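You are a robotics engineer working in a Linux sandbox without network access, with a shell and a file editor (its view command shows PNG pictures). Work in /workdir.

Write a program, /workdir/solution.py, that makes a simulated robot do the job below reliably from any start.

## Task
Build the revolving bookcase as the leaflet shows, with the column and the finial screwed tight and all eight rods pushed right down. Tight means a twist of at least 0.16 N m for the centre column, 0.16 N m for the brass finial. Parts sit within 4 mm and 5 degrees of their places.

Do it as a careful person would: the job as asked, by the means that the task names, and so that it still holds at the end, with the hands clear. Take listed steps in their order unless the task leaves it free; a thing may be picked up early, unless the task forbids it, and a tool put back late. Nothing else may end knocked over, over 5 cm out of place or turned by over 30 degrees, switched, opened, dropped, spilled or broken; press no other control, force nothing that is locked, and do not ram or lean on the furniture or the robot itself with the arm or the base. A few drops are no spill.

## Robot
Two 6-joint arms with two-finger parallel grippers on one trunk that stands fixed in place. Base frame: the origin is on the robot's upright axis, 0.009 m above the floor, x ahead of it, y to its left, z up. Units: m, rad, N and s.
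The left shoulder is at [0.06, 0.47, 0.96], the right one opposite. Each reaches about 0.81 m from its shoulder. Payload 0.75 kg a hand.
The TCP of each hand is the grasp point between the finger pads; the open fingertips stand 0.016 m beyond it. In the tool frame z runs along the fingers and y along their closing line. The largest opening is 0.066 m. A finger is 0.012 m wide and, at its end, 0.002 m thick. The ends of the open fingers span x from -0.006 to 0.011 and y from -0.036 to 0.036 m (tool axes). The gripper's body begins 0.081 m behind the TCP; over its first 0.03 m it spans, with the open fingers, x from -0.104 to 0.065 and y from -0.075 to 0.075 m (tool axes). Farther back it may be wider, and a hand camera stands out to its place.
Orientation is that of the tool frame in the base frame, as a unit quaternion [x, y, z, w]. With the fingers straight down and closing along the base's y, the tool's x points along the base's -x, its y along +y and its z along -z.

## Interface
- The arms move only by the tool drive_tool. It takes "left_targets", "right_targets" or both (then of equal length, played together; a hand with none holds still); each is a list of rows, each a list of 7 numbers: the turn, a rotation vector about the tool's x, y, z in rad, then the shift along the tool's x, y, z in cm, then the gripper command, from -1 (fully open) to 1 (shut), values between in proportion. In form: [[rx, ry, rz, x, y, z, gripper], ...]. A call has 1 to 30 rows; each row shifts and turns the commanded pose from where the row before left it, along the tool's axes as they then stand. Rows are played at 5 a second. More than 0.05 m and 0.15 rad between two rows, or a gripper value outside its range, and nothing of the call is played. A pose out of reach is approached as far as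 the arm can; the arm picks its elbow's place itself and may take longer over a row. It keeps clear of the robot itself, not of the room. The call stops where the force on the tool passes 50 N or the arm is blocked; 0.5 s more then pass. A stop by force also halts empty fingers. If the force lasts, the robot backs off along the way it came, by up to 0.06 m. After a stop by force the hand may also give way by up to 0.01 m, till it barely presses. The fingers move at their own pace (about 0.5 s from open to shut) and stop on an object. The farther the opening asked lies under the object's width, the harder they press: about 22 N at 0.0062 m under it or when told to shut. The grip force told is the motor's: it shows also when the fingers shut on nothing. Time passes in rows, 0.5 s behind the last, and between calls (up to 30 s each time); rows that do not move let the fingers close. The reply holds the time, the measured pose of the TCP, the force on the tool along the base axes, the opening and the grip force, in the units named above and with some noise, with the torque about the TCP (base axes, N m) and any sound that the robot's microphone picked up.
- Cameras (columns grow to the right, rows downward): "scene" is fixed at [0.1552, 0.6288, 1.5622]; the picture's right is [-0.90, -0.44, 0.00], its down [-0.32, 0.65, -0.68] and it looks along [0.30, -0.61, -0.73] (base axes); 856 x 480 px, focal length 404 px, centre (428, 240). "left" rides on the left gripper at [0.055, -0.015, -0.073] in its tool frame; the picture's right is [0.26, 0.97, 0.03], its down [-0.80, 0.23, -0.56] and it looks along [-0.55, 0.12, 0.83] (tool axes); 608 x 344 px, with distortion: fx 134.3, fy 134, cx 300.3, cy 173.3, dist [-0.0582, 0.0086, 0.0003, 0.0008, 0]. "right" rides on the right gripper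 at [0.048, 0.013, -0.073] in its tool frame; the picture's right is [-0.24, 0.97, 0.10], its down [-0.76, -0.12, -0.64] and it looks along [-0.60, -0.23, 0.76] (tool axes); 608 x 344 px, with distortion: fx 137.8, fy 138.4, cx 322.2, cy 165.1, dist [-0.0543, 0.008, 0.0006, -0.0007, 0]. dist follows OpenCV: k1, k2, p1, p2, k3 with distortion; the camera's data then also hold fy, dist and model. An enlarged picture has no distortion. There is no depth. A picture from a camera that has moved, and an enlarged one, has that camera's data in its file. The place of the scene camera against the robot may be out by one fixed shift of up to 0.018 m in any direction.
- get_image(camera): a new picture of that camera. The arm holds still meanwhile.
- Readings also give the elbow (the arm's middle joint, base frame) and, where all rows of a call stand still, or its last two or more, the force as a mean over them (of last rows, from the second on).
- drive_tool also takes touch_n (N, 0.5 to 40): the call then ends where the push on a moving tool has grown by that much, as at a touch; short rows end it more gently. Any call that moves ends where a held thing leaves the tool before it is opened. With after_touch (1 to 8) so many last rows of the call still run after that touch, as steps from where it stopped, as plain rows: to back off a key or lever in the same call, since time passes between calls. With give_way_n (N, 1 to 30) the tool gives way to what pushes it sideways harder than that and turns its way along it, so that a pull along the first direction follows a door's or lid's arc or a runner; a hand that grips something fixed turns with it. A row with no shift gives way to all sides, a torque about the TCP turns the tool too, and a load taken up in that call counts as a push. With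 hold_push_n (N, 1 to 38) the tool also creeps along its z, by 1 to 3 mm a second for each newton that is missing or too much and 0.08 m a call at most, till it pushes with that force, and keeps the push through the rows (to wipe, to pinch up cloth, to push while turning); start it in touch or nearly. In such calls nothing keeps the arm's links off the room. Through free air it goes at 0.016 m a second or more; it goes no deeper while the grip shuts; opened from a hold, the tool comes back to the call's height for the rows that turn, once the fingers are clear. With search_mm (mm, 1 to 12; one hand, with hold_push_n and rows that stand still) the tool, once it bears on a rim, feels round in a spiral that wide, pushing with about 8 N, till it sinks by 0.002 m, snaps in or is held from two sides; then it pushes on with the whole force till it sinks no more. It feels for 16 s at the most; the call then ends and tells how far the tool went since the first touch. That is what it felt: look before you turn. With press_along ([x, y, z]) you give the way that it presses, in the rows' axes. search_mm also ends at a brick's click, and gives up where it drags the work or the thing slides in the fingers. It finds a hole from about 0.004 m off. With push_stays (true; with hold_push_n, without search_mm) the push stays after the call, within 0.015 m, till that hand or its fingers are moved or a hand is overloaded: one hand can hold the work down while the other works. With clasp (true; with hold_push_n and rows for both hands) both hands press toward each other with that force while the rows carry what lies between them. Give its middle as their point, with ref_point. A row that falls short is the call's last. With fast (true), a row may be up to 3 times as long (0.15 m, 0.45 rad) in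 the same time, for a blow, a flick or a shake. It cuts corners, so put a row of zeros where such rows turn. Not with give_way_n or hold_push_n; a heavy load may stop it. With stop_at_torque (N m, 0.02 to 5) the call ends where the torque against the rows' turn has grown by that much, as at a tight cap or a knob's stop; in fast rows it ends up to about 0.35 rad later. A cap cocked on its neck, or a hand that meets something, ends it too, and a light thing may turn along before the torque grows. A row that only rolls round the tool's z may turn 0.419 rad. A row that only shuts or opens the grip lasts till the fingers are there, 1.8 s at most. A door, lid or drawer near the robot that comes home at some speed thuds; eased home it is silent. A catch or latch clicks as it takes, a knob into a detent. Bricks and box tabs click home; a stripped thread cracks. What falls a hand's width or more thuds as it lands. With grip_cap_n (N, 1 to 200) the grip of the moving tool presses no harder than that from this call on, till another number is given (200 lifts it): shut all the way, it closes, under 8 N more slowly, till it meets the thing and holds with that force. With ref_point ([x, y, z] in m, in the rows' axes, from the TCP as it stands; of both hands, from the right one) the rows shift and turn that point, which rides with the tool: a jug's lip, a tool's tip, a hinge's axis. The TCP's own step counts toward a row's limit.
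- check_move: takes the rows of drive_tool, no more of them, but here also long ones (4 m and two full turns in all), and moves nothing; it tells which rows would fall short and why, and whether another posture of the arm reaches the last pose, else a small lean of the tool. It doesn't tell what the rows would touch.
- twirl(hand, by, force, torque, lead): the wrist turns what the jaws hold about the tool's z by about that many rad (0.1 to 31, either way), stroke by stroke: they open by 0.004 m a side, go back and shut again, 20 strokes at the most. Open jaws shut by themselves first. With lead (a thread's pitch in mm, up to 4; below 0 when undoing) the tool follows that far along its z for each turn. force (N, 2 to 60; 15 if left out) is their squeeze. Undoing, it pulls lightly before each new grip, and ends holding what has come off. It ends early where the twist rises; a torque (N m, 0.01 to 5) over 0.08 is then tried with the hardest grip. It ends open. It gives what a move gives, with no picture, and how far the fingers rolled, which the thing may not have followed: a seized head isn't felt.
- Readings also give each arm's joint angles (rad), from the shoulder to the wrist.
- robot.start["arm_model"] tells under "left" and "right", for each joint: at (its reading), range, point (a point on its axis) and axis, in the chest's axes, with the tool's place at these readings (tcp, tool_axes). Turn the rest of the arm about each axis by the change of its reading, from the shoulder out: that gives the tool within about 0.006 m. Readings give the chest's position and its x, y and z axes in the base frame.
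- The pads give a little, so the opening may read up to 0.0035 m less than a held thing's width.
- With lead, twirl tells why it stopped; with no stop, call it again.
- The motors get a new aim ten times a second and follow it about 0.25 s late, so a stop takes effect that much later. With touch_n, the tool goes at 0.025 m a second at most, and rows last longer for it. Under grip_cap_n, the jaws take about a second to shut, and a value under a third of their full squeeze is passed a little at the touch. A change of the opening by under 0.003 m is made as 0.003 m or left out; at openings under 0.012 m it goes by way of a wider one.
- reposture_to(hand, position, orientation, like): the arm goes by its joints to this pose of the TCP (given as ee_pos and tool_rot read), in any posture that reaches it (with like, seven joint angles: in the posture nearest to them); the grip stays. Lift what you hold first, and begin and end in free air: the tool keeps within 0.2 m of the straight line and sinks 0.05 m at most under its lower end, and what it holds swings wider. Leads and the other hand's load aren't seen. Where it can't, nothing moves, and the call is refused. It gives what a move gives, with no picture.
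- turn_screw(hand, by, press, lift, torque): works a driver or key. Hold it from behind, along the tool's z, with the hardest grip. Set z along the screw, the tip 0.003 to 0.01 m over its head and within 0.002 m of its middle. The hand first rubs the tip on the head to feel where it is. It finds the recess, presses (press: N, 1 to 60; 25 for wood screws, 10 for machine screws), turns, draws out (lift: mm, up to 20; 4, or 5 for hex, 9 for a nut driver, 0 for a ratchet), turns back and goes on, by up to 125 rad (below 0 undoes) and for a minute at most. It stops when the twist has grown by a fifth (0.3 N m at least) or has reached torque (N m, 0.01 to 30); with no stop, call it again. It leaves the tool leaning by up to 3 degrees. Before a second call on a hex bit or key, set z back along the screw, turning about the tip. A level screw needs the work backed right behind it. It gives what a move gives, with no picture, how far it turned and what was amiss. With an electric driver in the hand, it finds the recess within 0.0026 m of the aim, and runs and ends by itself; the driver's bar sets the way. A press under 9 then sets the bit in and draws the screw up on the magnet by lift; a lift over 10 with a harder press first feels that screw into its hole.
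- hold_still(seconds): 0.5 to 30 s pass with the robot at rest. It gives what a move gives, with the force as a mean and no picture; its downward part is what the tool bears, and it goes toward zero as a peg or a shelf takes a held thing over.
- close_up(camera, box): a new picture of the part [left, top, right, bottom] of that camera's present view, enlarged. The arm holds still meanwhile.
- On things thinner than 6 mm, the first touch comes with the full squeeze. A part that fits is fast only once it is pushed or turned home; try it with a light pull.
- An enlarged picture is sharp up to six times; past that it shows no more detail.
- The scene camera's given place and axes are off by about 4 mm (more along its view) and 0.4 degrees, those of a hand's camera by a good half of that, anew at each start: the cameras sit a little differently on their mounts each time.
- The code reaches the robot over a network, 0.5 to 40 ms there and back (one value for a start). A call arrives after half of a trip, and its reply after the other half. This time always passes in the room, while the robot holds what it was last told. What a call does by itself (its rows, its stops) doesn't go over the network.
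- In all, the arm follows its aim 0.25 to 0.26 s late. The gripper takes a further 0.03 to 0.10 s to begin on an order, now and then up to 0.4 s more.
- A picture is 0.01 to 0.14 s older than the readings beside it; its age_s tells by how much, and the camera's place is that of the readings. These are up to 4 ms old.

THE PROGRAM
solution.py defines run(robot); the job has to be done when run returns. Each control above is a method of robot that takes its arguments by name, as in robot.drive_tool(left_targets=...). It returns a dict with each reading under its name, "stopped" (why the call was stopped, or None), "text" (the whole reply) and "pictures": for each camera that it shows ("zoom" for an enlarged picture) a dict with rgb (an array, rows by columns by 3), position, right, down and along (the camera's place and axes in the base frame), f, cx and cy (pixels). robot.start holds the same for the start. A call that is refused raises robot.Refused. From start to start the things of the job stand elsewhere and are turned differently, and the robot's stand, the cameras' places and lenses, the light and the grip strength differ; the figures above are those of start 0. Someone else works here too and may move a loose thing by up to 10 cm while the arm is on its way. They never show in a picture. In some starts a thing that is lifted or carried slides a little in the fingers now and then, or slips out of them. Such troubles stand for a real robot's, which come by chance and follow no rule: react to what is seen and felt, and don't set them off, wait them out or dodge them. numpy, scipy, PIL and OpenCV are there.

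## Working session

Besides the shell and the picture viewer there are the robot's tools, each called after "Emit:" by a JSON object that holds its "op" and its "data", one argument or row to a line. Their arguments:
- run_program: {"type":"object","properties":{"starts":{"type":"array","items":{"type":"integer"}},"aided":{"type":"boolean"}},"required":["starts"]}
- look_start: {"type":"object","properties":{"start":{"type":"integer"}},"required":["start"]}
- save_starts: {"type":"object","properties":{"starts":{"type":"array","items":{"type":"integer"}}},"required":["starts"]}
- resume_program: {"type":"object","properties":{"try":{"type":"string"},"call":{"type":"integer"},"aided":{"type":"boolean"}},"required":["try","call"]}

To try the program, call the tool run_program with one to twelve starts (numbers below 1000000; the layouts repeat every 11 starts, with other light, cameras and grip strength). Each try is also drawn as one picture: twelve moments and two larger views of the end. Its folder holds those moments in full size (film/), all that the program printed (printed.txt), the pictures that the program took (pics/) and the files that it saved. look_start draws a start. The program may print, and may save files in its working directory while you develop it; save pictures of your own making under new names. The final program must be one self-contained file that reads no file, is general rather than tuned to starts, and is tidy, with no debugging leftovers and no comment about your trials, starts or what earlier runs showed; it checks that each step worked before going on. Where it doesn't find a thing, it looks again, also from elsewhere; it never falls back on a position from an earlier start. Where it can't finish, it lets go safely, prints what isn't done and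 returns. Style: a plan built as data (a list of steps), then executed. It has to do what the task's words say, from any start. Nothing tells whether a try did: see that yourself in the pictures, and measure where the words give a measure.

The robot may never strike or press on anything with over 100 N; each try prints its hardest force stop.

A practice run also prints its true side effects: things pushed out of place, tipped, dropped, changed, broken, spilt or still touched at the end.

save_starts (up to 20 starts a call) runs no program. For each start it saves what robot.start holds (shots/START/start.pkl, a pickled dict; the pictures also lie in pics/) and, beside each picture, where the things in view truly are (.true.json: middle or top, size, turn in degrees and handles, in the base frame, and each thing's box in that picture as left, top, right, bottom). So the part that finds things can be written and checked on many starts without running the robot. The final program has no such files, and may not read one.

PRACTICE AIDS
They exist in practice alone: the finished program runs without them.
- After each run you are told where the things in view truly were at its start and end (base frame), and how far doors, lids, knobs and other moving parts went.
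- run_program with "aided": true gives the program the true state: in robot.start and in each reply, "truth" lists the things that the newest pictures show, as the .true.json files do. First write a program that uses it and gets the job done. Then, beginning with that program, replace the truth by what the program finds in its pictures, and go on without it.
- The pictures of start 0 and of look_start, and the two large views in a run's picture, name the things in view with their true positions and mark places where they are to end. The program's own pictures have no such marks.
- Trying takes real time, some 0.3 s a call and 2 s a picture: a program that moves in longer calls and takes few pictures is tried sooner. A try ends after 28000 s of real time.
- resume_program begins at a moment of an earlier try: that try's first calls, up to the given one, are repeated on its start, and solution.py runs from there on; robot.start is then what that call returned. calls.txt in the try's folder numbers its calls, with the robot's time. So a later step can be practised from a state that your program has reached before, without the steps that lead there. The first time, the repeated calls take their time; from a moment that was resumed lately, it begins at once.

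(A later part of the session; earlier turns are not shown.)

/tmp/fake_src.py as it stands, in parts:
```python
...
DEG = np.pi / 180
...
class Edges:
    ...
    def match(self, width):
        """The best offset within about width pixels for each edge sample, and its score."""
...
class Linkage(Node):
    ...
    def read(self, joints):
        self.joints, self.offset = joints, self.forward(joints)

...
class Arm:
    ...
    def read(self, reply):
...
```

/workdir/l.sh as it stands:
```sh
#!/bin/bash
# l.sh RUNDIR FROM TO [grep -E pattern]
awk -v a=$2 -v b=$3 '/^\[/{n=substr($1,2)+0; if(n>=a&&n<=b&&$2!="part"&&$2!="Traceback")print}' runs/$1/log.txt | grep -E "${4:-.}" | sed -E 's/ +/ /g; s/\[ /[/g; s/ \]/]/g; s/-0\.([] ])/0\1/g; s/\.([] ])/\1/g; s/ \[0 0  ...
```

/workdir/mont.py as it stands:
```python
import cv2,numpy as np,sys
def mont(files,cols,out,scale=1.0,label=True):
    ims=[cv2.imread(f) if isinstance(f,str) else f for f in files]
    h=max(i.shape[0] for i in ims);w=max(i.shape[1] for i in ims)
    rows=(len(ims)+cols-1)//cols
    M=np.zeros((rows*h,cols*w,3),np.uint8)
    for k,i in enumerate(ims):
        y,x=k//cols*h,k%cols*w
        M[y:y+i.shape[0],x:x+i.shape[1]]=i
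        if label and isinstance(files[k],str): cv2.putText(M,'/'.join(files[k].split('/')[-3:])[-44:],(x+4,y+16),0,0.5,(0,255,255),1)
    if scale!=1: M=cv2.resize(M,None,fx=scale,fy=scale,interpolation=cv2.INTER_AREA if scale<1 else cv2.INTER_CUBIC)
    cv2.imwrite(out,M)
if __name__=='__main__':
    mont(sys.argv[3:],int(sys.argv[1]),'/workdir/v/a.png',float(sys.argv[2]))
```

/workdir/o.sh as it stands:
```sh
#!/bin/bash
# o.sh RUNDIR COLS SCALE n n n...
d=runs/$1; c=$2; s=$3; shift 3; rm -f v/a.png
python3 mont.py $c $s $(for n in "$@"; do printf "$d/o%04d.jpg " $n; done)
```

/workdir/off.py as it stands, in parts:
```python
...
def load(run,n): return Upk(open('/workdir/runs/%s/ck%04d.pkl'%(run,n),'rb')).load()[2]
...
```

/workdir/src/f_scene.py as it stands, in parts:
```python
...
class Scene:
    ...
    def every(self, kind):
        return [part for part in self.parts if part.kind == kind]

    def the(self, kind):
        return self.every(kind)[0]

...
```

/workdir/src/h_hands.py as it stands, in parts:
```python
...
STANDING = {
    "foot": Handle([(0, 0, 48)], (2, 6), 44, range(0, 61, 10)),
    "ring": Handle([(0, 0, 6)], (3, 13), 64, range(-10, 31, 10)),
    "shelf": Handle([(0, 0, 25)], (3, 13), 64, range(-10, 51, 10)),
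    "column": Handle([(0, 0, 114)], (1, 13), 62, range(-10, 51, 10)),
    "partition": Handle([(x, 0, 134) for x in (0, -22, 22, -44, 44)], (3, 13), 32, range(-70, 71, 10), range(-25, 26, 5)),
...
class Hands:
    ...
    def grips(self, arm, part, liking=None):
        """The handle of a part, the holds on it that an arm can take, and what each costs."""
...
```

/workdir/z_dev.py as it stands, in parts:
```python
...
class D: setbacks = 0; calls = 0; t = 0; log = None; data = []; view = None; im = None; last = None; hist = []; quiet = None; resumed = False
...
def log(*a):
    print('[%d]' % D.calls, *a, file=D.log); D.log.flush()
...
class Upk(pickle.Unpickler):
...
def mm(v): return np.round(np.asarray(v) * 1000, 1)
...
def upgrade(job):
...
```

```bash
cd /workdir && ./l.sh 042_start1006 760 865 | grep -v ' obs ' | head -70; echo; ./l.sh 041_start500 780 815 | grep -v ' obs '; echo; ./l.sh 040_start401 894 925 | grep -v ' obs '
```

```text
[761] jaws left 31.9 moved [.2 -.7 -.4] F [.8 -1.5 .6]
[762] glide left [275.9 37.5 968.3] miss [-.1 .2 2.9] [-.3 -.1 -.1] F [0 -.2 -2.1] w 31.9 
[764] take partition [598.1 55.9 749.8] left 3.93 dir [-62 -26 -74] [31.6 3.4 137]
[766] travel left [604.1 87.1 936.8] miss [-.1 -.7 3.5] q [-25 56 33 -41 68 -95] cpu .0
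[769] SETBACK the partition is not where it was confirm <- seize <- take <- fetch <- fetch_for <- slot_partition <- act
[771] jaws left 53.9 moved [-.4 0 -3.7] F [3.9 -1.8 .6]
[772] glide left [601.4 111.6 982.6] miss [-.2 .3 5.4] [-.3 -.8 -.2] F [1.3 -.9 -1.6] w 53.9 
[777] STEP 11 partition 4 in its groove t 1294 cpu 75
[777] take partition [628.3 44.2 749.7] left 4.76 dir [-74 -26 -62] [28.9 3.4 139.7]
[780] travel left [630 73.2 939.4] miss [.5 1.2 -3] q [-24 61 27 -48 63 80] cpu .0
[782] glide left [632.5 82.4 923.2] miss [.1 -.4 8.8] [-.3 -.5 .1] F [7.9 -3.4 -.9] w 31.9 
[783] glide left [632.5 82.4 923.2] miss [.2 -.3 5.5] [-.2 -.9 -.4] F [2.8 -1.3 -1.4] w 31.9 
[786] SETBACK the partition is not where it was confirm <- seize <- take <- fetch <- fetch_for <- slot_partition <- act
[788] jaws left 53.9 moved [.1 .3 1.1] F [-1.9 .5 -1]
[789] glide left [625.7 121.5 952.5] miss [-.4 .4 -1] [.2 .3 .4] F [7 -2.6 -.5] w 53.9 
[794] STEP 11 partition 4 in its groove t 1325 cpu 77
[794] take partition [631 52.5 747.9] left 4.75 dir [-84 -26 -48] [33.6 3.4 133]
[796] travel left [633.5 86.1 930.9] miss [2.3 .7 -4.1] q [-21 57 40 -64 58 -87] cpu .0
[798] glide left [626.3 87.7 916] miss [-.3 -1.3 6.8] [-.2 -.5 0] F [7 -2.5 -1.2] w 31.9 
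[800] glide left [626.1 90.6 884.9] miss [-.5 -.5 -1.8] [-.2 .3 0] F [1 -.2 .7] w 31.9 
[803] SETBACK the partition is not where it was confirm <- seize <- take <- fetch <- fetch_for <- slot_partition <- act
[805] jaws left 53.9 moved [0 -.3 -.3] F [3 -.9 -.3]
[806] glide left [621.1 134.6 921.4] miss [.5 -1.3 4.9] [.2 -.6 -.1] F [6.2 -2.1 -1.1] w 53.9 
[811] STEP 11 partition 4 in its groove t 1349 cpu 78
[811] take partition [630.1 48.5 747.8] left 5.42 dir [-84 -26 -48] [12.4 3.4 133]
[812] travel left [628.5 61.3 930.8] miss [2.4 .7 -6.1] q [-23 59 36 -62 57 -90] cpu .0
[814] glide left [624.7 66 915.8] miss [-2.7 -.8 -3.1] [.1 .4 -.1] F [5.1 -2.5 -.2] w 31.9 
[816] glide left [623.6 66.1 884.9] miss [-.4 .7 2.6] [0 .1 -.1] F [.5 .2 .9] w 31.9 
[819] SETBACK the partition is not where it was confirm <- seize <- take <- fetch <- fetch_for <- slot_partition <- act
[821] jaws left 53.9 moved [1.4 .1 1.5] F [-3.6 1.8 .1]
[822] glide left [619.5 109.2 918.7] miss [.5 -.7 7.3] [-.1 -.9 .2] F [6.4 -2.8 -1.6] w 53.9 
[827] STEP 11 partition 4 in its groove t 1366 cpu 80
[827] take partition [630.5 48.6 747.8] left 5.5 dir [-74 -26 -62] [28.9 3.4 139.7]
[829] travel left [631.1 77.9 937.4] miss [-.2 -.5 -3.7] q [-23 59 30 -49 61 82] cpu .0
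[831] glide left [631.4 79.2 921.7] miss [0 .3 -1] [.1 .1 0] F [0 .1 1] w 31.9 
[834] SETBACK the partition is not where it was confirm <- seize <- take <- fetch <- fetch_for <- slot_partition <- act
[836] jaws left 53.9 moved [0 .2 -.1] F [-2.9 1.4 -.3]
[837] glide left [625.3 117.7 958.3] miss [-.5 -.5 6.9] [-.5 -.6 -.2] F [7.2 -2.6 -.3] w 53.9 
[842] STEP 11 partition 4 in its groove t 1387 cpu 81
[842] take partition [630.9 49.9 747] left 6.12 dir [-74 -26 -62] [32.8 3.4 135.1]
[844] travel left [632.2 83 932.1] miss [.7 .7 -2] q [-23 59 32 -50 61 -96] cpu .0
[846] glide left [631.1 83.9 917.7] miss [-1.5 .3 3.5] [0 .1 -.4] F [7.3 -3 -.6] w 31.9 
[848] glide left [627.4 83.7 886.8] miss [.7 .6 2] [-.2 0 -.1] F [-2.2 .8 .5] w 31.9 
[850] trim 1 off [0 .4 -1]
[851] jaws left 6.9 moved [.3 -.2 2.7] F [3.5 -1.6 -1.5]
[852] glide left [625.1 83.4 934.7] miss [1.1 -2.5 6.3] [-.2 -.7 -.1] F [.2 -.2 -2.6] w 6.9 
[857] travel left [341.4 138.3 949.6] miss [.6 -.1 -5.5] q [-29 14 106 -59 65 -63] cpu .1
[864] glide left [342.6 140.7 941] miss [-3.4 1.5 -.8] [.5 .4 -.3] F [.6 -.1 .7] w 6.9 
[865] glide left [342.6 140.7 941] miss [2.4 -1.4 1.1] [-.4 -.5 0] F [-2.1 1.2 -.7] w 6.9 

[780] glide left [277 37.3 968.6] miss [-.6 .4 2.3] [0 .2 -.2] F [.1 -.3 -1.7] w 32.0 
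[782] take partition [596.5 60.5 750] left 3.97 dir [-74 -26 -62] [11.5 3.4 135.1]
[784] travel left [596.8 72.5 935.1] miss [-.2 .2 3.7] q [-24 57 37 -53 64 -90] cpu .0
[787] SETBACK the partition is not where it was confirm <- seize <- take <- fetch <- fetch_for <- slot_partition <- act
[789] jaws left 54.0 moved [-.1 -.1 0] F [2.2 -.7 .8]
[790] glide left [596.2 111 972.3] miss [-.8 -.1 6.7] [-.1 -.8 .5] F [7.5 -3.3 0] w 54.0 
[796] STEP 11 partition 4 in its groove t 1304 cpu 63
[796] take partition [623.7 52 749.9] left 3.72 dir [-85 -17 -49] [30.8 2.3 138.3]
[799] travel left [625.3 82.9 938.2] miss [.8 1.8 -3.6] q [-21 60 34 -62 62 88] cpu .0
[801] glide left [630.2 89.4 923.3] miss [.1 -1.4 4.7] [-.4 -.4 .1] F [-.8 .1 1.1] w 32.0 
[803] glide left [629.8 89.8 892.5] miss [-.4 .3 -3.1] [.1 .2 .2] F [.7 .3 .9] w 32.0 
[806] trim 2 off [.4 .1 .8]
[807] jaws left 6.8 moved [.1 -1 -.3] F [2.8 .1 2.8]
[808] glide left [630.1 88.3 938.8] miss [2.4 -3.8 14.4] [-.9 -1 -.2] F [.2 -.1 -3.4] w 6.8 
[809] glide left [630.1 88.3 938.8] miss [2.2 -1 6.9] [-.3 -.5 .3] F [.4 -.2 -3.2] w 6.8 
[814] travel left [339.5 134.7 960.5] miss [1.3 .4 -5.3] q [-27 16 107 -69 69 123] cpu .1

[895] take partition [601.7 57.4 747.8] left 4.02 dir [-74 -26 -62] [11.5 3.4 135.2]
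[897] travel left [601.9 69.4 933] miss [.8 .9 3.3] q [-24 57 36 -53 64 -91] cpu .0
[900] SETBACK the partition is not where it was confirm <- seize <- take <- fetch <- fetch_for <- slot_partition <- act
[902] jaws left 53.8 moved [.7 .2 3.9] F [-4.7 2.1 -.4]
[903] glide left [600.7 107.7 970.4] miss [-.8 -2.1 8] [-.2 -1 .4] F [6.7 -2.8 -.2] w 53.8 
[909] STEP 11 partition 4 in its groove t 1422 cpu 57
[909] take partition [634.3 53 747.7] left 4.7 dir [-74 -26 -62] [28.9 3.4 139.8]
[911] travel left [635.6 82.1 937.5] miss [-.8 .9 -6.4] q [-23 60 28 -49 62 80] cpu .0
[913] glide left [644.2 89.9 922] miss [.7 -1.1 1.5] [.2 -.3 .1] F [-5.6 2.4 .2] w 31.7 
[915] glide left [644.4 90.1 891] miss [.2 .5 1.8] [-.4 -.2 0] F [1.4 -.4 1.1] w 31.7 
[917] trim 1 off [-.9 -.1 -.2]
[918] jaws left 7.0 moved [.2 0 1.1] F [-6.7 2.2 1.2]
[919] glide left [638.5 116.7 938] miss [4.9 -2 9.6] [-.3 -1.2 .2] F [8.1 -3.3 -1.1] w 6.8 
[920] glide left [638.5 116.7 938] miss [-3.7 .6 -2.5] [.1 .4 -.2] F [-.1 .1 -2.6] w 6.8 
[925] travel left [336.7 134.5 956.4] miss [2.1 -.8 -2.3] q [-30 13 106 -58 65 115] cpu .1
```

```bash
cd /workdir && ./l.sh 042_start1006 735 850 | head -110
```

```text
[736] sink False {'swinging': True} miss [1.8 -1.7 -.7] push -2 [-1, 0, 1, 0, 2, 2, 5] F [-.5 2.2 5.3]
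[738] obs left partition .94 (.94 n63 s2.3) [.2 -1.3 .2] [-.5 -.1 .3]
[739] obs scene partition .88 (.88 n75 s.5) [-.1 -.2 0] [-.1 0 0]
[740] obs right partition hidden (.00 n0 s.0)
[740] shortfall -1.1
[740] release at [-1.9 -.1 -1] tilt .6
[740] trim 0 off [-.5 -.2 0]
[742] jaws left 31.9 moved [.1 .2 -.2] F [.4 -.4 -.6]
[743] glide left [340.9 91.2 973] miss [1.3 -.8 -2] [.3 .3 .1] F [-.2 -.4 -2] w 31.9 
[745] obs scene shelf .62 (.62 n566 s.7) (.64 n554 s.5) [-.1 -.1 0] [0 0 -.1]
[745] obs right shelf .92 (.92 n155 s.5)
[745] STEP 11 partition 4 in its groove t 1235 cpu 73
[745] revolve 90
[745] take partition [337.6 83.5 786.8] left .72 dir [0 0 -100] [18.2 0 142.3]
[747] travel left [345.1 99.9 979.1] miss [-1.2 .5 -2.5] q [-53 21 75 -2 80 64] cpu .0
[748] obs left partition .96 (.96 n114 s.5) [-.1 -.1 -.1] [0 0 -.1]
[749] glide left [345 99.8 964] miss [.8 -.9 -.2] [-.2 .2 -.2] F [.7 -.7 1.1] w 31.9 
[750] obs left partition .95 (.95 n125 s.5) [0 -.1 -.2]
[751] glide left [345 99.7 932.8] miss [-1 .1 -.6] [.2 .3 -.2] F [.4 -.4 1.5] w 31.9 
[752] obs left partition .92 (.92 n111 s.7) [-.1 -.1 -.1]
[753] trim 1 off [.8 .1 -.4]
[754] jaws left 6.9 moved [0 -.1 .1] F [.2 .8 1.7]
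[759] obs scene shelf .54 (.55 n478 s.6) (.55 n478 s.3)
[759] obs right shelf .89 (.89 n137 s.6) [0 0 -.7]
[759] trim 0 off [-.3 .6 0]
[761] jaws left 31.9 moved [.2 -.7 -.4] F [.8 -1.5 .6]
[762] glide left [275.9 37.5 968.3] miss [-.1 .2 2.9] [-.3 -.1 -.1] F [0 -.2 -2.1] w 31.9 
[764] obs scene shelf .52 (.52 n506 s.5) (.51 n505 s.4)
[764] obs right shelf .89 (.89 n137 s.3) [.1 0 0] [0 0 .1]
[764] take partition [598.1 55.9 749.8] left 3.93 dir [-62 -26 -74] [31.6 3.4 137]
[766] travel left [604.1 87.1 936.8] miss [-.1 -.7 3.5] q [-25 56 33 -41 68 -95] cpu .0
[767] obs left partition .01 (.01 n98 s.3) (.12 n60 s2.6)
[768] obs scene partition .05 (.05 n234 s.5) (.13 n221 s2.9)
[769] obs right partition .03 (.03 n138 s.5) (.02 n139 s.5)
[769] SETBACK the partition is not where it was confirm <- seize <- take <- fetch <- fetch_for <- slot_partition <- act
[771] jaws left 53.9 moved [-.4 0 -3.7] F [3.9 -1.8 .6]
[772] glide left [601.4 111.6 982.6] miss [-.2 .3 5.4] [-.3 -.8 -.2] F [1.3 -.9 -1.6] w 53.9 
[774] obs scene shelf .52 (.52 n505 s.5) (.52 n505 s.4)
[774] obs right shelf .91 (.91 n137 s.2)
[776] obs scene shelf .52 (.52 n505 s.5) (.52 n505 s.4)
[776] obs left shelf .87 (.87 n101 s3.5) [4 -.5 0] [0 0 .2]
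[777] obs scene rack .61 (.03 n326 s1.7) (.61 n350 s3.4) [21.3 -12.6 -.1] [0 0 7.1]
[777] STEP 11 partition 4 in its groove t 1294 cpu 75
[777] take partition [628.3 44.2 749.7] left 4.76 dir [-74 -26 -62] [28.9 3.4 139.7]
[780] travel left [630 73.2 939.4] miss [.5 1.2 -3] q [-24 61 27 -48 63 80] cpu .0
[781] obs left partition .59 (.44 n136 s.6) (.59 n137 s3.2) [2.7 9.1 -1.2] [0 0 .3]
[782] glide left [632.5 82.4 923.2] miss [.1 -.4 8.8] [-.3 -.5 .1] F [7.9 -3.4 -.9] w 31.9 
[783] glide left [632.5 82.4 923.2] miss [.2 -.3 5.5] [-.2 -.9 -.4] F [2.8 -1.3 -1.4] w 31.9 
[784] obs left partition .43 (.43 n141 s1.5) (.47 n143 s1.5)
[785] obs scene partition .16 (.16 n227 s2.5) (.45 n220 s4.3)
[786] obs right partition .16 (.16 n104 s1.6) (.20 n106 s.9)
[786] SETBACK the partition is not where it was confirm <- seize <- take <- fetch <- fetch_for <- slot_partition <- act
[788] jaws left 53.9 moved [.1 .3 1.1] F [-1.9 .5 -1]
[789] glide left [625.7 121.5 952.5] miss [-.4 .4 -1] [.2 .3 .4] F [7 -2.6 -.5] w 53.9 
[791] obs scene shelf .54 (.55 n477 s2.9) (.55 n477 s2.8)
[791] obs right shelf .87 (.87 n136 s2.8) [-3.6 .4 0] [0 0 -.2]
[793] obs scene shelf .56 (.56 n476 s.6) (.56 n476 s.5) [-.2 .4 0]
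[793] obs left shelf .62 (.62 n112 s2.2) (.60 n112 s1.3) [-.3 0 .1] [0 0 -.2]
[794] obs scene rack .68 (.68 n340 s4.2) (.69 n343 s2.9) [-.5 -2.3 -.4] [0 0 -.1]
[794] STEP 11 partition 4 in its groove t 1325 cpu 77
[794] take partition [631 52.5 747.9] left 4.75 dir [-84 -26 -48] [33.6 3.4 133]
[796] travel left [633.5 86.1 930.9] miss [2.3 .7 -4.1] q [-21 57 40 -64 58 -87] cpu .0
[797] obs left partition .82 (.30 n132 s2.7) (.82 n83 s2.4) [-7.3 1.6 .1] [0 0 -.4]
[798] glide left [626.3 87.7 916] miss [-.3 -1.3 6.8] [-.2 -.5 0] F [7 -2.5 -1.2] w 31.9 
[799] obs left partition .69 (.69 n114 s4.0) (.54 n110 s1.2) [.3 2.8 0] [0 -.2 0]
[800] glide left [626.1 90.6 884.9] miss [-.5 -.5 -1.8] [-.2 .3 0] F [1 -.2 .7] w 31.9 
[801] obs left partition .44 (.44 n126 s2.7) (.42 n125 s.6)
[802] obs scene partition .41 (.41 n228 s2.7) (.47 n235 s3.7)
[803] obs right partition .05 (.05 n104 s.6) (.23 n105 s1.7)
[803] SETBACK the partition is not where it was confirm <- seize <- take <- fetch <- fetch_for <- slot_partition <- act
[805] jaws left 53.9 moved [0 -.3 -.3] F [3 -.9 -.3]
[806] glide left [621.1 134.6 921.4] miss [.5 -1.3 4.9] [.2 -.6 -.1] F [6.2 -2.1 -1.1] w 53.9 
[808] obs scene shelf .52 (.52 n506 s.5) (.52 n506 s.4)
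[808] obs right shelf .92 (.92 n137 s.4) [.2 -.2 0] [0 0 .2]
[810] obs scene shelf .52 (.52 n505 s.4) (.52 n505 s.4)
[810] obs left shelf .57 (.57 n70 s1.2) (.59 n71 s1.3) [-1.3 -.4 0] [0 0 -.2]
[811] obs scene rack .69 (.20 n347 s2.9) (.69 n346 s2.8) [5.9 -8.5 -.2] [0 0 .3]
[811] STEP 11 partition 4 in its groove t 1349 cpu 78
[811] take partition [630.1 48.5 747.8] left 5.42 dir [-84 -26 -48] [12.4 3.4 133]
[812] travel left [628.5 61.3 930.8] miss [2.4 .7 -6.1] q [-23 59 36 -62 57 -90] cpu .0
[813] obs left partition .81 (.15 n105 s.8) (.81 n94 s2.4) [-3.2 4.6 0] [0 -.2 -.1]
[814] glide left [624.7 66 915.8] miss [-2.7 -.8 -3.1] [.1 .4 -.1] F [5.1 -2.5 -.2] w 31.9 
[815] obs left partition .86 (.86 n85 s4.9) [-1.2 .1 .1] [0 0 -.1]
[816] glide left [623.6 66.1 884.9] miss [-.4 .7 2.6] [0 .1 -.1] F [.5 .2 .9] w 31.9 
[817] obs left partition .27 (.27 n82 s.4) (.52 n78 s1.5)
[818] obs scene partition .47 (.47 n225 s4.4) (.51 n229 s2.7)
[819] obs right partition .23 (.23 n101 s.5) (.25 n101 s.8)
[819] SETBACK the partition is not where it was confirm <- seize <- take <- fetch <- fetch_for <- slot_partition <- act
[821] jaws left 53.9 moved [1.4 .1 1.5] F [-3.6 1.8 .1]
[822] glide left [619.5 109.2 918.7] miss [.5 -.7 7.3] [-.1 -.9 .2] F [6.4 -2.8 -1.6] w 53.9 
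[824] obs scene shelf .53 (.53 n505 s1.0) (.53 n514 s1.5)
[824] obs right shelf .91 (.91 n138 s.9) [1.1 .3 0] [0 0 .3]
[826] obs scene shelf .52 (.52 n506 s.5) (.53 n506 s.4)
[826] obs left shelf .91 (.91 n56 s2.2) [-1.5 -1.6 0] [0 0 -.8]
[827] obs scene rack .69 (.29 n334 s6.2) (.69 n334 s2.7) [4.5 -4.6 -.2] [0 0 .3]
[827] STEP 11 partition 4 in its groove t 1366 cpu 80
[827] take partition [630.5 48.6 747.8] left 5.5 dir [-74 -26 -62] [28.9 3.4 139.7]
[829] travel left [631.1 77.9 937.4] miss [-.2 -.5 -3.7] q [-23 59 30 -49 61 82] cpu .0
[830] obs left partition .59 (.59 n133 s1.8) (.58 n132 s.8) [.3 1.3 -.7]
[831] glide left [631.4 79.2 921.7] miss [0 .3 -1] [.1 .1 0] F [0 .1 1] w 31.9 
[832] obs left partition .49 (.49 n144 s1.1) (.54 n141 s.7)
[833] obs scene partition .13 (.13 n226 s2.4) (.48 n220 s3.2)
[834] obs right partition .06 (.06 n109 s1.7) (.22 n112 s1.4)
[834] SETBACK the partition is not where it was confirm <- seize <- take <- fetch <- fetch_for <- slot_partition <- act
[836] jaws left 53.9 moved [0 .2 -.1] F [-2.9 1.4 -.3]
[837] glide left [625.3 117.7 958.3] miss [-.5 -.5 6.9] [-.5 -.6 -.2] F [7.2 -2.6 -.3] w 53.9 
[839] obs scene shelf .54 (.54 n478 s1.7) (.53 n490 s1.9)
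[839] obs right shelf .92 (.92 n138 s1.4) [1.5 1.1 0] [0 0 .8]
[841] obs scene shelf .52 (.52 n504 s.7) (.52 n504 s.6)
[841] obs left shelf .69 (.69 n112 s1.7) (.60 n111 s.7) [-1.2 -1.3 .1] [0 0 -.4]
```

```bash
cd /workdir && ./o.sh 042_start1006 3 0.7 767 768 774 784 785 801 802 817 832
```

```text
(no output)
```

View /workdir/v/a.png

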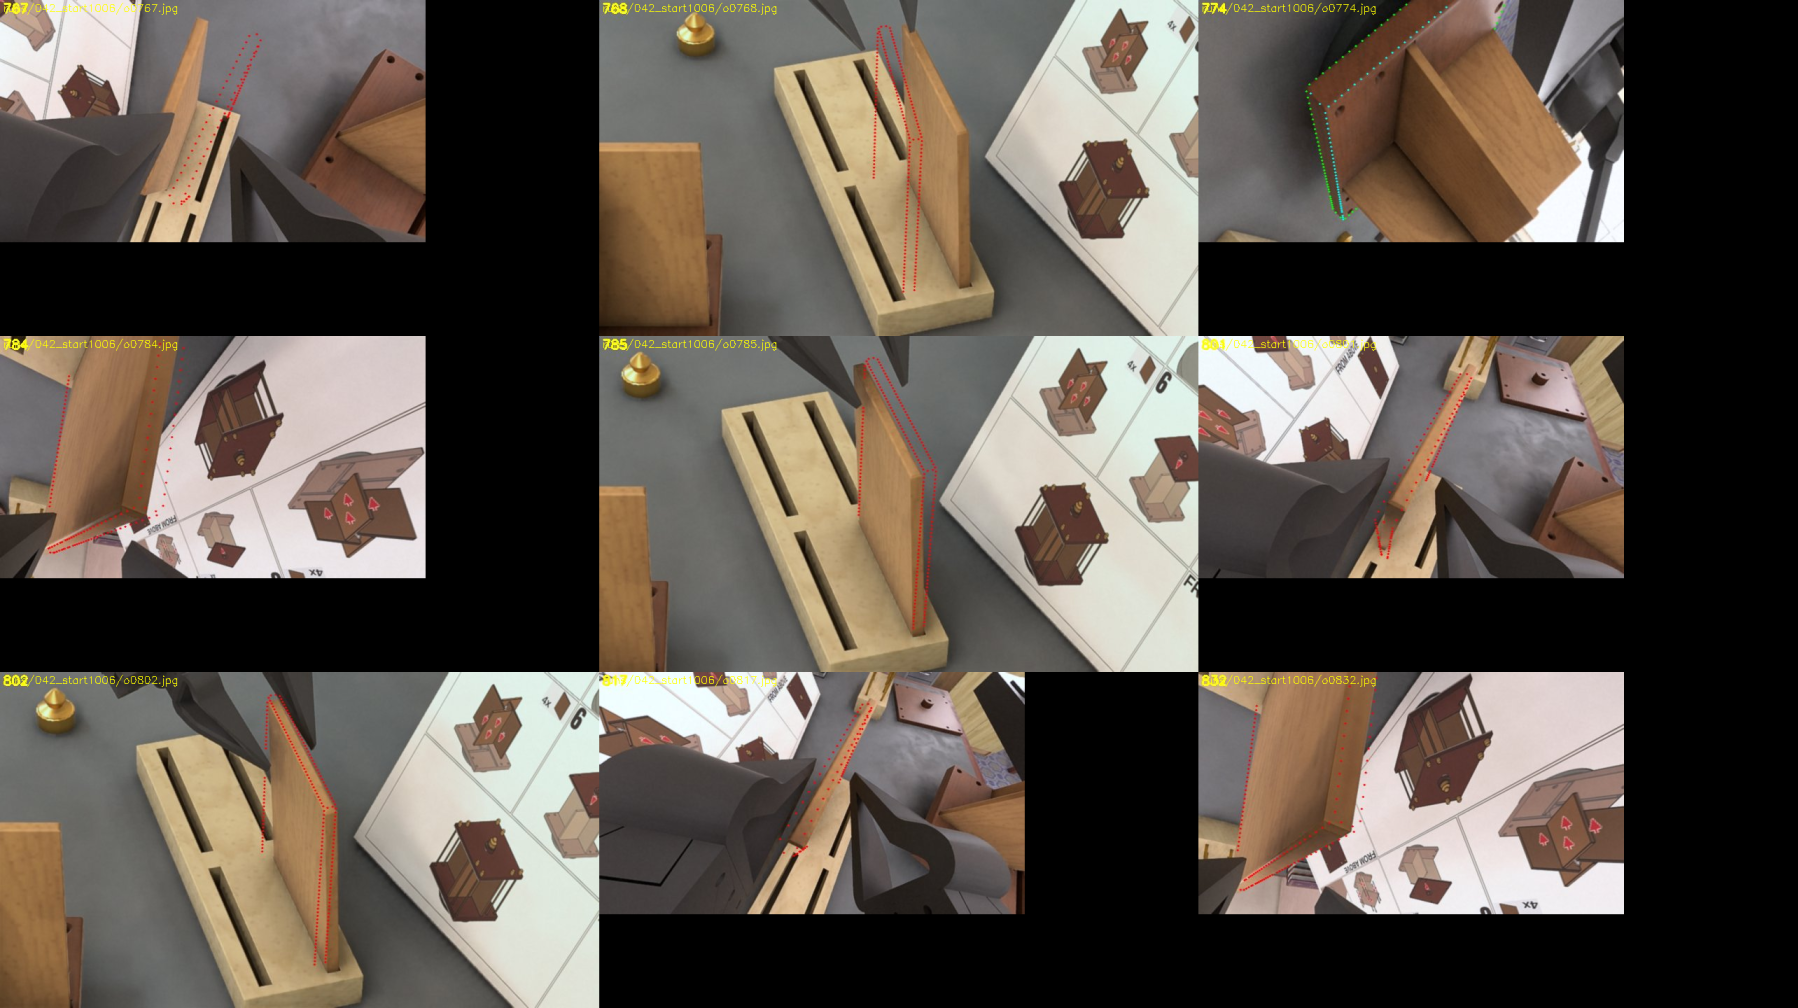

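```bash
cd /workdir && ls runs/042_start1006 | grep -vE '^(o[0-9]+\.jpg|ck[0-9]+\.pkl)$'; ./l.sh 042_start1006 676 700; ./l.sh 042_start1006 850 866 obs
```

```text
calls.txt
data.pkl
film
film.png
log.txt
obs.pkl
pics
printed.txt
solution.py
[677] obs scene shelf .61 (.61 n557 s.9) (.60 n558 s.6) [.3 0 0]
[677] obs right shelf .91 (.91 n156 s.4)
[677] take partition [641.3 185.9 749.6] left 3.78 dir [-48 -26 -84] [8.9 3.4 138.7]
[679] travel left [640.9 195.4 938.3] miss [1.4 .3 5.3] q [-16 57 28 -34 78 -89] cpu .0
[680] obs left partition .87 (.39 n105 s3.6) (.87 n107 s2.9) [4.7 2 -.2] [0 .1 2.5]
[681] glide left [645.5 197.4 923.1] miss [.7 .4 7] [.1 -.9 -.2] F [8.4 -2.2 -.3] w 31.8 
[682] obs left partition .72 (.72 n99 s2.1) (.79 n97 s.5) [-.4 0 0]
[683] glide left [645 197.4 892.1] miss [-.5 .2 1] [0 -.1 .4] F [8.3 -2.3 -.3] w 31.8 
[684] obs left partition .54 (.88 n93 s6.5) (.70 n94 s1.4)
[685] obs scene partition .70 (.15 n187 s3.2) (.70 n225 s2.5) [-7 -1.5 -.2] [0 0 -.1]
[686] trim 1 off [-.5 .6 -1.1]
[687] jaws left 7.4 moved [-.4 -.7 2.5] F [7.4 -2 1.1]
[688] glide left [637.5 195.7 939.4] miss [-2.1 -3.6 -3.9] [-.2 .4 -.1] F [-7.2 2.2 -2.1] w 6.9 
[689] obs left partition .81 (.81 n65 s1.4) [8.3 -1.3 1.9] [-1 -3.8 1.9]
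[690] obs scene partition .04 (.04 n235 s1.4) (.33 n204 s2.6)
[691] obs right partition .82 (.00 n44 s.0) (.82 n56 s3.1) [-6.4 -.3 4.4] [-2.7 2.9 5.3]
[693] travel left [329.5 117.1 952.2] miss [-.1 -.6 .8] q [-41 13 98 -32 61 -86] cpu .1
[694] obs left shelf .82 (.82 n108 s1.7) [-.2 .3 0]
[695] obs scene shelf .60 (.60 n628 s1.0) (.60 n629 s.7) [.1 -.1 0]
[696] obs right shelf .91 (.91 n161 s.6)
[697] obs left partition .71 (.46 n65 s2.2) (.71 n64 s1.8) [.2 -1.6 -2.1] [-.9 .1 -4.8]
[698] obs scene partition .98 (.98 n117 s1.4) [1.5 1.3 -.6] [1.8 -1.4 -.5]
[699] obs right partition 1.00 (1.00 n26 s.6) [.1 .2 .2] [.1 0 0]
[700] glide left [329.9 119.6 946.5] miss [.2 -1.4 .1] [-.4 -.1 -.2] F [3.2 -2.6 -1.3] w 6.9 
[853] obs left partition .84 (.84 n75 s3.2) [6.4 1.7 2.8] [.4 -2.5 4.3]
[854] obs scene partition .89 (.88 n293 s5.7) (.89 n290 s2.7) [-1.2 7 -1.7] [1.3 .4 .4]
[855] obs right partition 1.00 (1.00 n124 s4.3) [-1.2 -2.4 3.1] [-.4 0 .3]
[858] obs left shelf hidden (.55 n11 s.1)
[859] obs scene shelf .58 (.58 n526 s2.7) (.57 n528 s2.2) [1.2 1.5 .1] [0 0 .1]
[860] obs right shelf .92 (.92 n144 s.9) [.1 0 0] [0 0 .1]
[861] obs left partition .74 (.74 n86 s1.0) (.85 n82 s1.5) [.1 -.6 0] [-.3 0 .1]
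[862] obs scene partition .96 (.96 n159 s2.5) [.2 -.2 -.1] [0 -.1 -.3]
[863] obs right partition .82 (.82 n33 s3.4) [-.8 -1.4 1.1] [-.3 .2 0]
```

```bash
cd /workdir && cat src/d_kin.py; cat fake.py | head -80
```

```text
# ---------------------------------------------------------------- arm kinematics

UPPER_ARM, FOREARM, HAND_LENGTH, ELBOW_BEND = 0.30585, 0.3, 0.1998, 0.196
POINTING_DOWN = np.diag([-1.0, 1.0, -1.0])
TOOL_AT_ZERO = turn(-EY * np.pi / 2) @ POINTING_DOWN
JOINT_RANGE = np.array([[-2.4, -1.2, 0.42, -2.6, 0.3, -2.9], [2.4, 1.17, 2.6, 2.6, 2.14, 2.9]])


def rotations(axis, angles):
    """Rotation matrices about the x, y or z axis (0, 1, 2) for an array of angles."""
    out = np.zeros(np.shape(angles) + (3, 3))
    i, j = (axis + 1) % 3, (axis + 2) % 3
    out[..., axis, axis] = 1
    out[..., i, i] = out[..., j, j] = np.cos(angles)
    out[..., j, i] = np.sin(angles)
    out[..., i, j] = -np.sin(angles)
    return out


def attitude(towards, lean=0.0, roll=0.0):
    """Tool axes with the fingers pointing down, leaned towards a bearing and then rolled."""
    return rotations(2, towards) @ rotations(1, -np.asarray(lean)) @ POINTING_DOWN @ rotations(2, roll)


class Linkage(Node):
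    """An arm's geometry. Its corrections are six joint offsets and a shift and turn of its base."""

    def __init__(self, shoulder):
        super().__init__(np.eye(4))
        self.base, self.zero, self.joints = pose(shoulder), np.zeros(6), np.zeros(6)

    def chain(self, joints):
        """Elbows, joint axes and tool poses for an array of joint readings."""
        q = np.moveaxis(joints + self.zero, -1, 0)
        waist = self.base[:3, :3] @ rotations(2, q[0])
        fore = waist @ rotations(1, q[1] + q[2] - np.pi / 2)
        hand = fore @ rotations(0, q[3]) @ rotations(1, q[4])
        elbow = self.base[:3, 3] + UPPER_ARM * (waist @ rotations(1, q[1] + ELBOW_BEND))[..., 2]
        tool = np.zeros(q.shape[1:] + (4, 4))
        tool[..., :3, :3] = hand @ rotations(0, q[5]) @ TOOL_AT_ZERO
        tool[..., :3, 3] = elbow + FOREARM * fore[..., 0] + HAND_LENGTH * hand[..., 0]
        tool[..., 3, 3] = 1
        return elbow, np.stack([waist[..., 2], waist[..., 1], waist[..., 1], fore[..., 0], hand[..., 1], hand[..., 0]], -2), tool

    def forward(self, joints):
        return self.chain(joints)[2]

    def solve(self, tool):
        """Joint readings for an array of tool poses; not a number where out of reach."""
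        tool = inverse(self.base) @ tool
        x, y, z = np.moveaxis(tool[..., :3, 3] - HAND_LENGTH * tool[..., :3, 2], -1, 0)
        square = x * x + y * y + z * z
        with np.errstate(invalid="ignore"):
            lift = np.arccos((UPPER_ARM ** 2 + square - FOREARM ** 2) / (2 * UPPER_ARM * np.sqrt(square)))
            elbow = np.pi + ELBOW_BEND - np.arccos((UPPER_ARM ** 2 + FOREARM ** 2 - square) / (2 * UPPER_ARM * FOREARM))
        waist, shoulder = np.arctan2(y, x), np.arctan2(np.hypot(x, y), z) - lift - ELBOW_BEND
        fore = rotations(2, waist) @ rotations(1, shoulder + elbow - np.pi / 2)
        m = np.swapaxes(fore, -1, -2) @ tool[..., :3, :3] @ TOOL_AT_ZERO.T
        return np.stack([waist, shoulder, elbow, np.arctan2(m[..., 1, 0], -m[..., 2, 0]),
                         np.arccos(np.clip(m[..., 0, 0], -1, 1)), np.arctan2(m[..., 0, 1], m[..., 0, 2])], -1) - self.zero

    def jacobian(self, joints, point):
        elbow, axes, tool = self.chain(joints)
        pivots = np.array([self.base[:3, 3]] * 2 + [elbow] + [apply(tool, -HAND_LENGTH * EZ)] * 3)
        return np.vstack([np.cross(axes, point - pivots).T, axes.T])

    def read(self, joints):
        self.joints, self.offset = joints, self.forward(joints)

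    def motions(self, point):
        return np.hstack([self.jacobian(self.joints, point), twists(self.base, point)])

    def correct(self, step):
        self.zero = self.zero + step[:6]
        self.base = self.base @ pose(step[6:9], turn(step[9:]))
        self.read(self.joints)
"""fake.py CK... : plays the plan from a checkpoint on an ideal robot without pictures (planner test)"""
import sys,glob,os
src=''.join(open(f).read() for f in sorted(glob.glob('/workdir/src/*.py')))+open('/workdir/z_dev.py').read()
open('/tmp/fake_src.py','w').write(src)
exec(compile(src,'/tmp/fake_src.py','exec'),globals())
PLAY[:]=1e-6; STRICT=0
class Fake:
    class Refused(Exception): pass
    def __init__(s,job): s.job=job;s.F={a.name:a.nominal.forward(a.joints) for a in job.scene.arms};s.w={'left':.066,'right':.066};s.t=0
    def drive_tool(s,**k):
        for h in s.F:
            for r in k.get(h+'_targets',[]):
                s.F[h]=s.F[h]@pose(np.array(r[3:6])/100,turn(r[:3]));s.w[h]=(1-r[6])*.033 or D.width;s.t+=.2
        s.t+=.5;o=dict(stopped=None,text='',time=s.t)
        for h,F in s.F.items(): o.update({h+'_ee_pos':F[:3,3],h+'_tool_rot':Rotation.from_matrix(F[:3,:3]).as_quat(),h+'_gripper_width':s.w[h],h+'_ft_force':[0,0,0],h+'_wrist_torque':[0,0,0]})
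        return o
D.width=0
wrapm(Hands,'pinch',lambda s,part,arm,handle,spot:setattr(D,'width',2*(0.1-cast_rays(spot-0.1*arm.tool.frame[:3,1],arm.tool.frame[None,:3,1],[part])[0][0])))
def blind():
    Scene.view=lambda *a,**k:None
    Scene.observe=lambda *a,**k:0.9
if os.path.exists('/workdir/fake_extra.py'): exec(open('/workdir/fake_extra.py').read())
if __name__=='__main__':
  blind()
  for ck in sys.argv[1:]:
    first,D.calls,job=Upk(open('/workdir/'+ck,'rb')).load()
    d='/tmp/fake/'+ck.split('/')[-2];os.makedirs(d,exist_ok=True);os.chdir(d);D.log=open('log.txt','w')
    upgrade(job);first+=ck.startswith('ck/')
    for a in job.scene.arms: a.aim=a.joints
    D.robot=Fake(job);t=time.process_time()
    try:
        for i,s in list(enumerate(PLAN))[first:]: traced(i,s).action(job,*s.arguments)
        print(ck,'ok',D.calls,'cpu %.0f'%(time.process_time()-t),mm(job.site))
    except (Exception, Abort) as e:
        print(ck,i,s.title,repr(e),job.site is not None and mm(job.site));log(traceback.format_exc())
        if not isinstance(e,Abort): print(traceback.format_exc()[-900:]);break
    state(job)
```

```bash
cd /workdir && ls runs/042_start1006/ck0[5-8]*.pkl; cat fake_extra.py; cat > /tmp/c1.py <<'E'
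import sys
sys.argv=sys.argv[:1]+sys.argv[1:]
__name__='x'
exec(open('/workdir/fake.py').read())
D.log=open('/dev/null','w')
for ck in sys.argv[1:]:
    first,D.calls,job=Upk(open('/workdir/'+ck,'rb')).load(); upgrade(job)
    sc=job.scene; rack=sc.the('rack')
    print(ck,'rack',mm(rack.place),round(rack.yaw/DEG))
    base=STANDING['partition']
    for name,h in (('now',base),('wide',base._replace(spots=[(x,0,134) for x in (0,-22,22,-44,44,-54,54)],leans=range(-90,91,10)))):
        STANDING['partition']=h
        for p in sc.every('partition'):
            if p.parent is not rack: continue
            o=[]
            for arm in sc.arms:
                _,holds,cost=job.hands.grips(arm,p)
                cant=np.abs(np.round(np.arcsin(holds[:,1,2])/DEG))
                o.append((arm.name,{int(c):round(float(cost[cant==c].min()),1) for c in sorted(set(cant))}))
            print(' ',name,mm(p.place),o)
    STANDING['partition']=base
E
timeout 500 python3 /tmp/c1.py $(for s in 1000 1001 1002 1003 1004 1005 1006 1007 1008 1009 1010; do n=$(grep -m1 'STEP 8 ' runs/042_start$s/log.txt | sed -E 's/\[([0-9]+)\].*/\1/'); printf "runs/042_start$s/ck%04d.pkl " $n; done) | grep -vE "\('left', \{0: [01]"
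```

```text
runs/042_start1006/ck0544.pkl
runs/042_start1006/ck0600.pkl
runs/042_start1006/ck0656.pkl
runs/042_start1006/ck0745.pkl
runs/042_start1006/ck0769.pkl
runs/042_start1006/ck0777.pkl
runs/042_start1006/ck0786.pkl
runs/042_start1006/ck0794.pkl
runs/042_start1006/ck0803.pkl
runs/042_start1006/ck0811.pkl
runs/042_start1006/ck0819.pkl
runs/042_start1006/ck0827.pkl
runs/042_start1006/ck0834.pkl
runs/042_start1006/ck0842.pkl

_sink=Arm.sink
def _fs(s,goal,force=8,swinging=False):
    _sink(s,goal if swinging else shifted(goal,2*MM*EZ),force,swinging);return swinging
Arm.sink=_fs
Arm.press=lambda s,f,roll=0:(s.send([s.joints+roll*ROLL]),setattr(s,'torque',np.array([0,0,0 if f else .3])))
Hands.gauge=lambda s,p:8
_st=Job.straighten
def _st2(s):
    for p in s.fitted('partition'): p.offset=p.offset@pose(axes=turn(EX*4.5*DEG))
    _st(s)
Job.straighten=_st2
PLAN=[s._replace(action=_st2) if s.action is _st else s for s in PLAN]
runs/042_start1000/ck0561.pkl rack [578.7 298.8 729.5] 87
runs/042_start1001/ck0519.pkl rack [573.6 253.6 730.9] 100
runs/042_start1002/ck0497.pkl rack [544.4 328.3 734.7] 93
runs/042_start1003/ck0540.pkl rack [634.8 172.6 732.9] 96
  now [665.2 107.  738.6] [('left', {}), ('right', {})]
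  now [619.  102.5 738.5] [('left', {0: 2.4, 5: 1.5, 10: 1.8, 15: 2.9, 20: 4.8, 25: 7.3}), ('right', {})]
  wide [665.2 107.  738.6] [('left', {}), ('right', {})]
  wide [619.  102.5 738.5] [('left', {0: 2.4, 5: 1.5, 10: 1.8, 15: 2.9, 20: 4.8}), ('right', {})]
runs/042_start1004/ck0472.pkl rack [545.7 246.1 736.8] 111
runs/042_start1005/ck0463.pkl rack [623.7 366.9 741.3] 86
  now [641.4 297.3 746.6] [('left', {5: 1.7}), ('right', {})]
  now [651.9 431.4 746.6] [('left', {5: 1.6}), ('right', {})]
  wide [641.4 297.3 746.6] [('left', {5: 1.7}), ('right', {})]
  wide [651.9 431.4 746.6] [('left', {5: 1.6, 10: 4.2}), ('right', {})]
runs/042_start1006/ck0544.pkl rack [592.4 129.1 744. ] 71
  now [592.6  56.9 749.8] [('left', {}), ('right', {0: 2.2, 5: 2.3, 10: 3.4, 15: 5.1})]
  now [548.6  71.6 749.9] [('left', {5: 1.5, 10: 1.7, 15: 2.9, 20: 4.9, 25: 7.4}), ('right', {0: 1.9, 5: 1.5, 10: 2.0, 15: 3.2, 20: 5.1, 25: 7.4})]
  now [636.3 186.  749.7] [('left', {}), ('right', {})]
  now [592.1 200.8 749.7] [('left', {0: 2.1, 5: 1.1, 10: 1.5, 15: 2.9, 20: 4.9, 25: 7.3}), ('right', {})]
  wide [592.6  56.9 749.8] [('left', {}), ('right', {0: 2.2, 5: 2.3, 10: 3.4, 15: 5.1})]
  wide [548.6  71.6 749.9] [('left', {5: 1.5, 10: 1.7, 15: 2.9, 20: 4.9}), ('right', {0: 1.9, 5: 1.5, 10: 2.0, 15: 3.2, 20: 5.1, 25: 7.4})]
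  wide [636.3 186.  749.7] [('left', {15: 6.0, 20: 7.7}), ('right', {})]
  wide [592.1 200.8 749.7] [('left', {0: 2.1, 5: 1.1, 10: 1.5, 15: 2.9}), ('right', {})]
runs/042_start1007/ck0503.pkl rack [536.8 343.7 738.1] 94
runs/042_start1008/ck0688.pkl rack [558.2 309.7 734. ] 97
runs/042_start1009/ck0524.pkl rack [546.9 294.  736.7] 91
runs/042_start1010/ck0511.pkl rack [595.1 281.  731. ] 95
```

```bash
cd /workdir && for r in runs/04[0-2]_start*; do grep -A1 -E ' search [a-z]+ \(' $r/log.txt | grep ' obs ' | sed -E 's/ +/ /g' | awk '{n=$7; sub(/n/,"",n); print $4, n, $5, $3}'; done | sort -k1,1 -k2,2n | awk '{if(c[$1]++<5) print}' | tr '\n' ';'; grep -n "TRUSTED\b.*=\|FOUND" src/c_vision.py | head; sed -n '/^class Body/,/^def skin_of/p' src/b_tree.py
```

```text
column 131 0.74 left;column 132 0.86 right;column 134 0.87 scene;column 144 0.90 left;column 144 0.92 scene;finial 35 0.90 scene;finial 47 0.93 left;finial 66 0.92 right;finial 73 0.77 right;finial 73 0.80 right;foot 98 0.95 scene;foot 239 0.34 scene;foot 250 0.86 scene;foot 324 0.93 scene;foot 329 0.88 scene;rack 165 0.72 scene;rack 177 0.93 scene;rack 182 0.62 scene;rack 182 0.75 scene;rack 183 0.83 scene;ring 40 1.00 left;ring 52 0.79 left;ring 53 0.72 right;ring 55 0.74 right;ring 59 0.92 scene;shelf 407 0.89 scene;shelf 534 0.92 scene;shelf 558 0.88 scene;shelf 572 0.87 scene;shelf 586 0.85 scene;stand 171 0.85 scene;stand 180 0.86 scene;stand 188 0.85 scene;stand 206 0.92 scene;stand 210 0.80 scene;top 157 0.98 scene;top 265 0.90 scene;top 283 0.94 scene;top 307 0.94 scene;top 318 0.91 scene;5:DOUBTFUL, TRUSTED, FOUND = 0.42, 0.55, 0.62
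class Body(Node):
    """A shape at a pose."""

    def __init__(self, kind, frame=np.eye(4), size=1.0):
        super().__init__(frame)
        self.kind, self.size, self.shapes, self.outline = kind, size, SHAPES[kind], CORNERS[kind]

    def twin(self, frame, growth=0.0):
        other = copy.copy(self)
        other.offset, other.parent, other.slot, other.size = frame, None, None, self.size * (1 + growth)
        return other

    def filled(self, places):
        """A twin of a holder, in one piece with the parts that stand at the given places in it."""
        other = self.twin(self.frame)
        other.shapes = self.shapes + [Moved(SHAPES[HOLDERS[self.kind][0]][0], place) for place in places]
        other.outline = np.concatenate([shape.corners() for shape in other.shapes])
        return other

    @property
    def play(self):
        """How far its edges may seem out of place: what stands in a holder is loose, and a lying rod mirrors the table."""
        return 2 * MM if len(self.shapes) > len(SHAPES[self.kind]) else 1 * MM * (self.kind == "rod" and tilt(self.frame) > 1)

    def at(self, points):
        return apply(self.frame, np.asarray(points, float) * self.size * MM)

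    def local(self, points):
        return apply(inverse(self.frame), points) / (self.size * MM)

    def corners(self):
        return self.at(self.outline)

    def ball(self):
        """Middle and radius of a sphere around the body."""
        low, high = self.outline.min(0), self.outline.max(0)
        return self.at((low + high) / 2), norm(high - low) / 2 * self.size * MM

    def distance(self, points):
        local = self.local(points)
        return np.min([shape.distance(local) for shape in self.shapes], axis=0) * self.size * MM

    def seat(self, frame):
        """The world pose of a frame that is given in the body's own mm."""
        return self.frame @ pose(frame[..., :3, 3] * self.size * MM, frame[..., :3, :3])


def skin_of(part, frames):
```

```bash
cd /workdir && cat > /tmp/den.py <<'E'
import glob,re
for f in sorted(glob.glob('/workdir/runs/0[34]*_start*/log.txt')):
    L=open(f).read().split('\n');o=[]
    for l in L:
        m=re.match(r'\[(\d+)\]\s+obs (\w+) (\w+) ([\d.]+|hidden|out)',l)
        o.append(m and (int(m[1]),m[2],m[3],float(m[4]) if m[4][0].isdigit() else None))
    for i in range(len(o)-2):
        a,b,c=o[i:i+3]
        if a and b and c and a[2]==b[2]==c[2] and len({a[1],b[1],c[1]})==3 and None not in (a[3],b[3],c[3]) and max(a[3],b[3])<.3 and c[3]>=.55:
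            nx=[re.sub(' +',' ',l)[:60] for l in L[i+3:i+16] if 'SETB' in l]
            print(f.split('/')[-2],a,b[1::2],c[1::2],nx[:1])
E
python3 /tmp/den.py
```

```text
033_start203 (2013, 'left', 'rod', 0.29) ('scene', 0.26) ('right', 0.84) []
039_start302 (2436, 'left', 'rod', 0.04) ('scene', 0.02) ('right', 0.81) []
040_start401 (676, 'scene', 'partition', 0.26) ('right', 0.01) ('left', 0.8) []
041_start496 (179, 'scene', 'finial', 0.0) ('left', 0.0) ('right', 0.76) []
042_start1001 (1779, 'left', 'partition', 0.24) ('scene', 0.14) ('right', 0.78) []
045_start1001 (748, 'left', 'partition', 0.09) ('scene', 0.0) ('right', 0.87) ['[760] SETBACK the fingers missed the partition pinch <- seiz']
045_start1001 (752, 'left', 'partition', 0.11) ('scene', 0.0) ('right', 0.82) ['[760] SETBACK the fingers missed the partition pinch <- seiz']
045_start1001 (756, 'left', 'partition', 0.07) ('scene', 0.0) ('right', 0.75) ['[760] SETBACK the fingers missed the partition pinch <- seiz']
```

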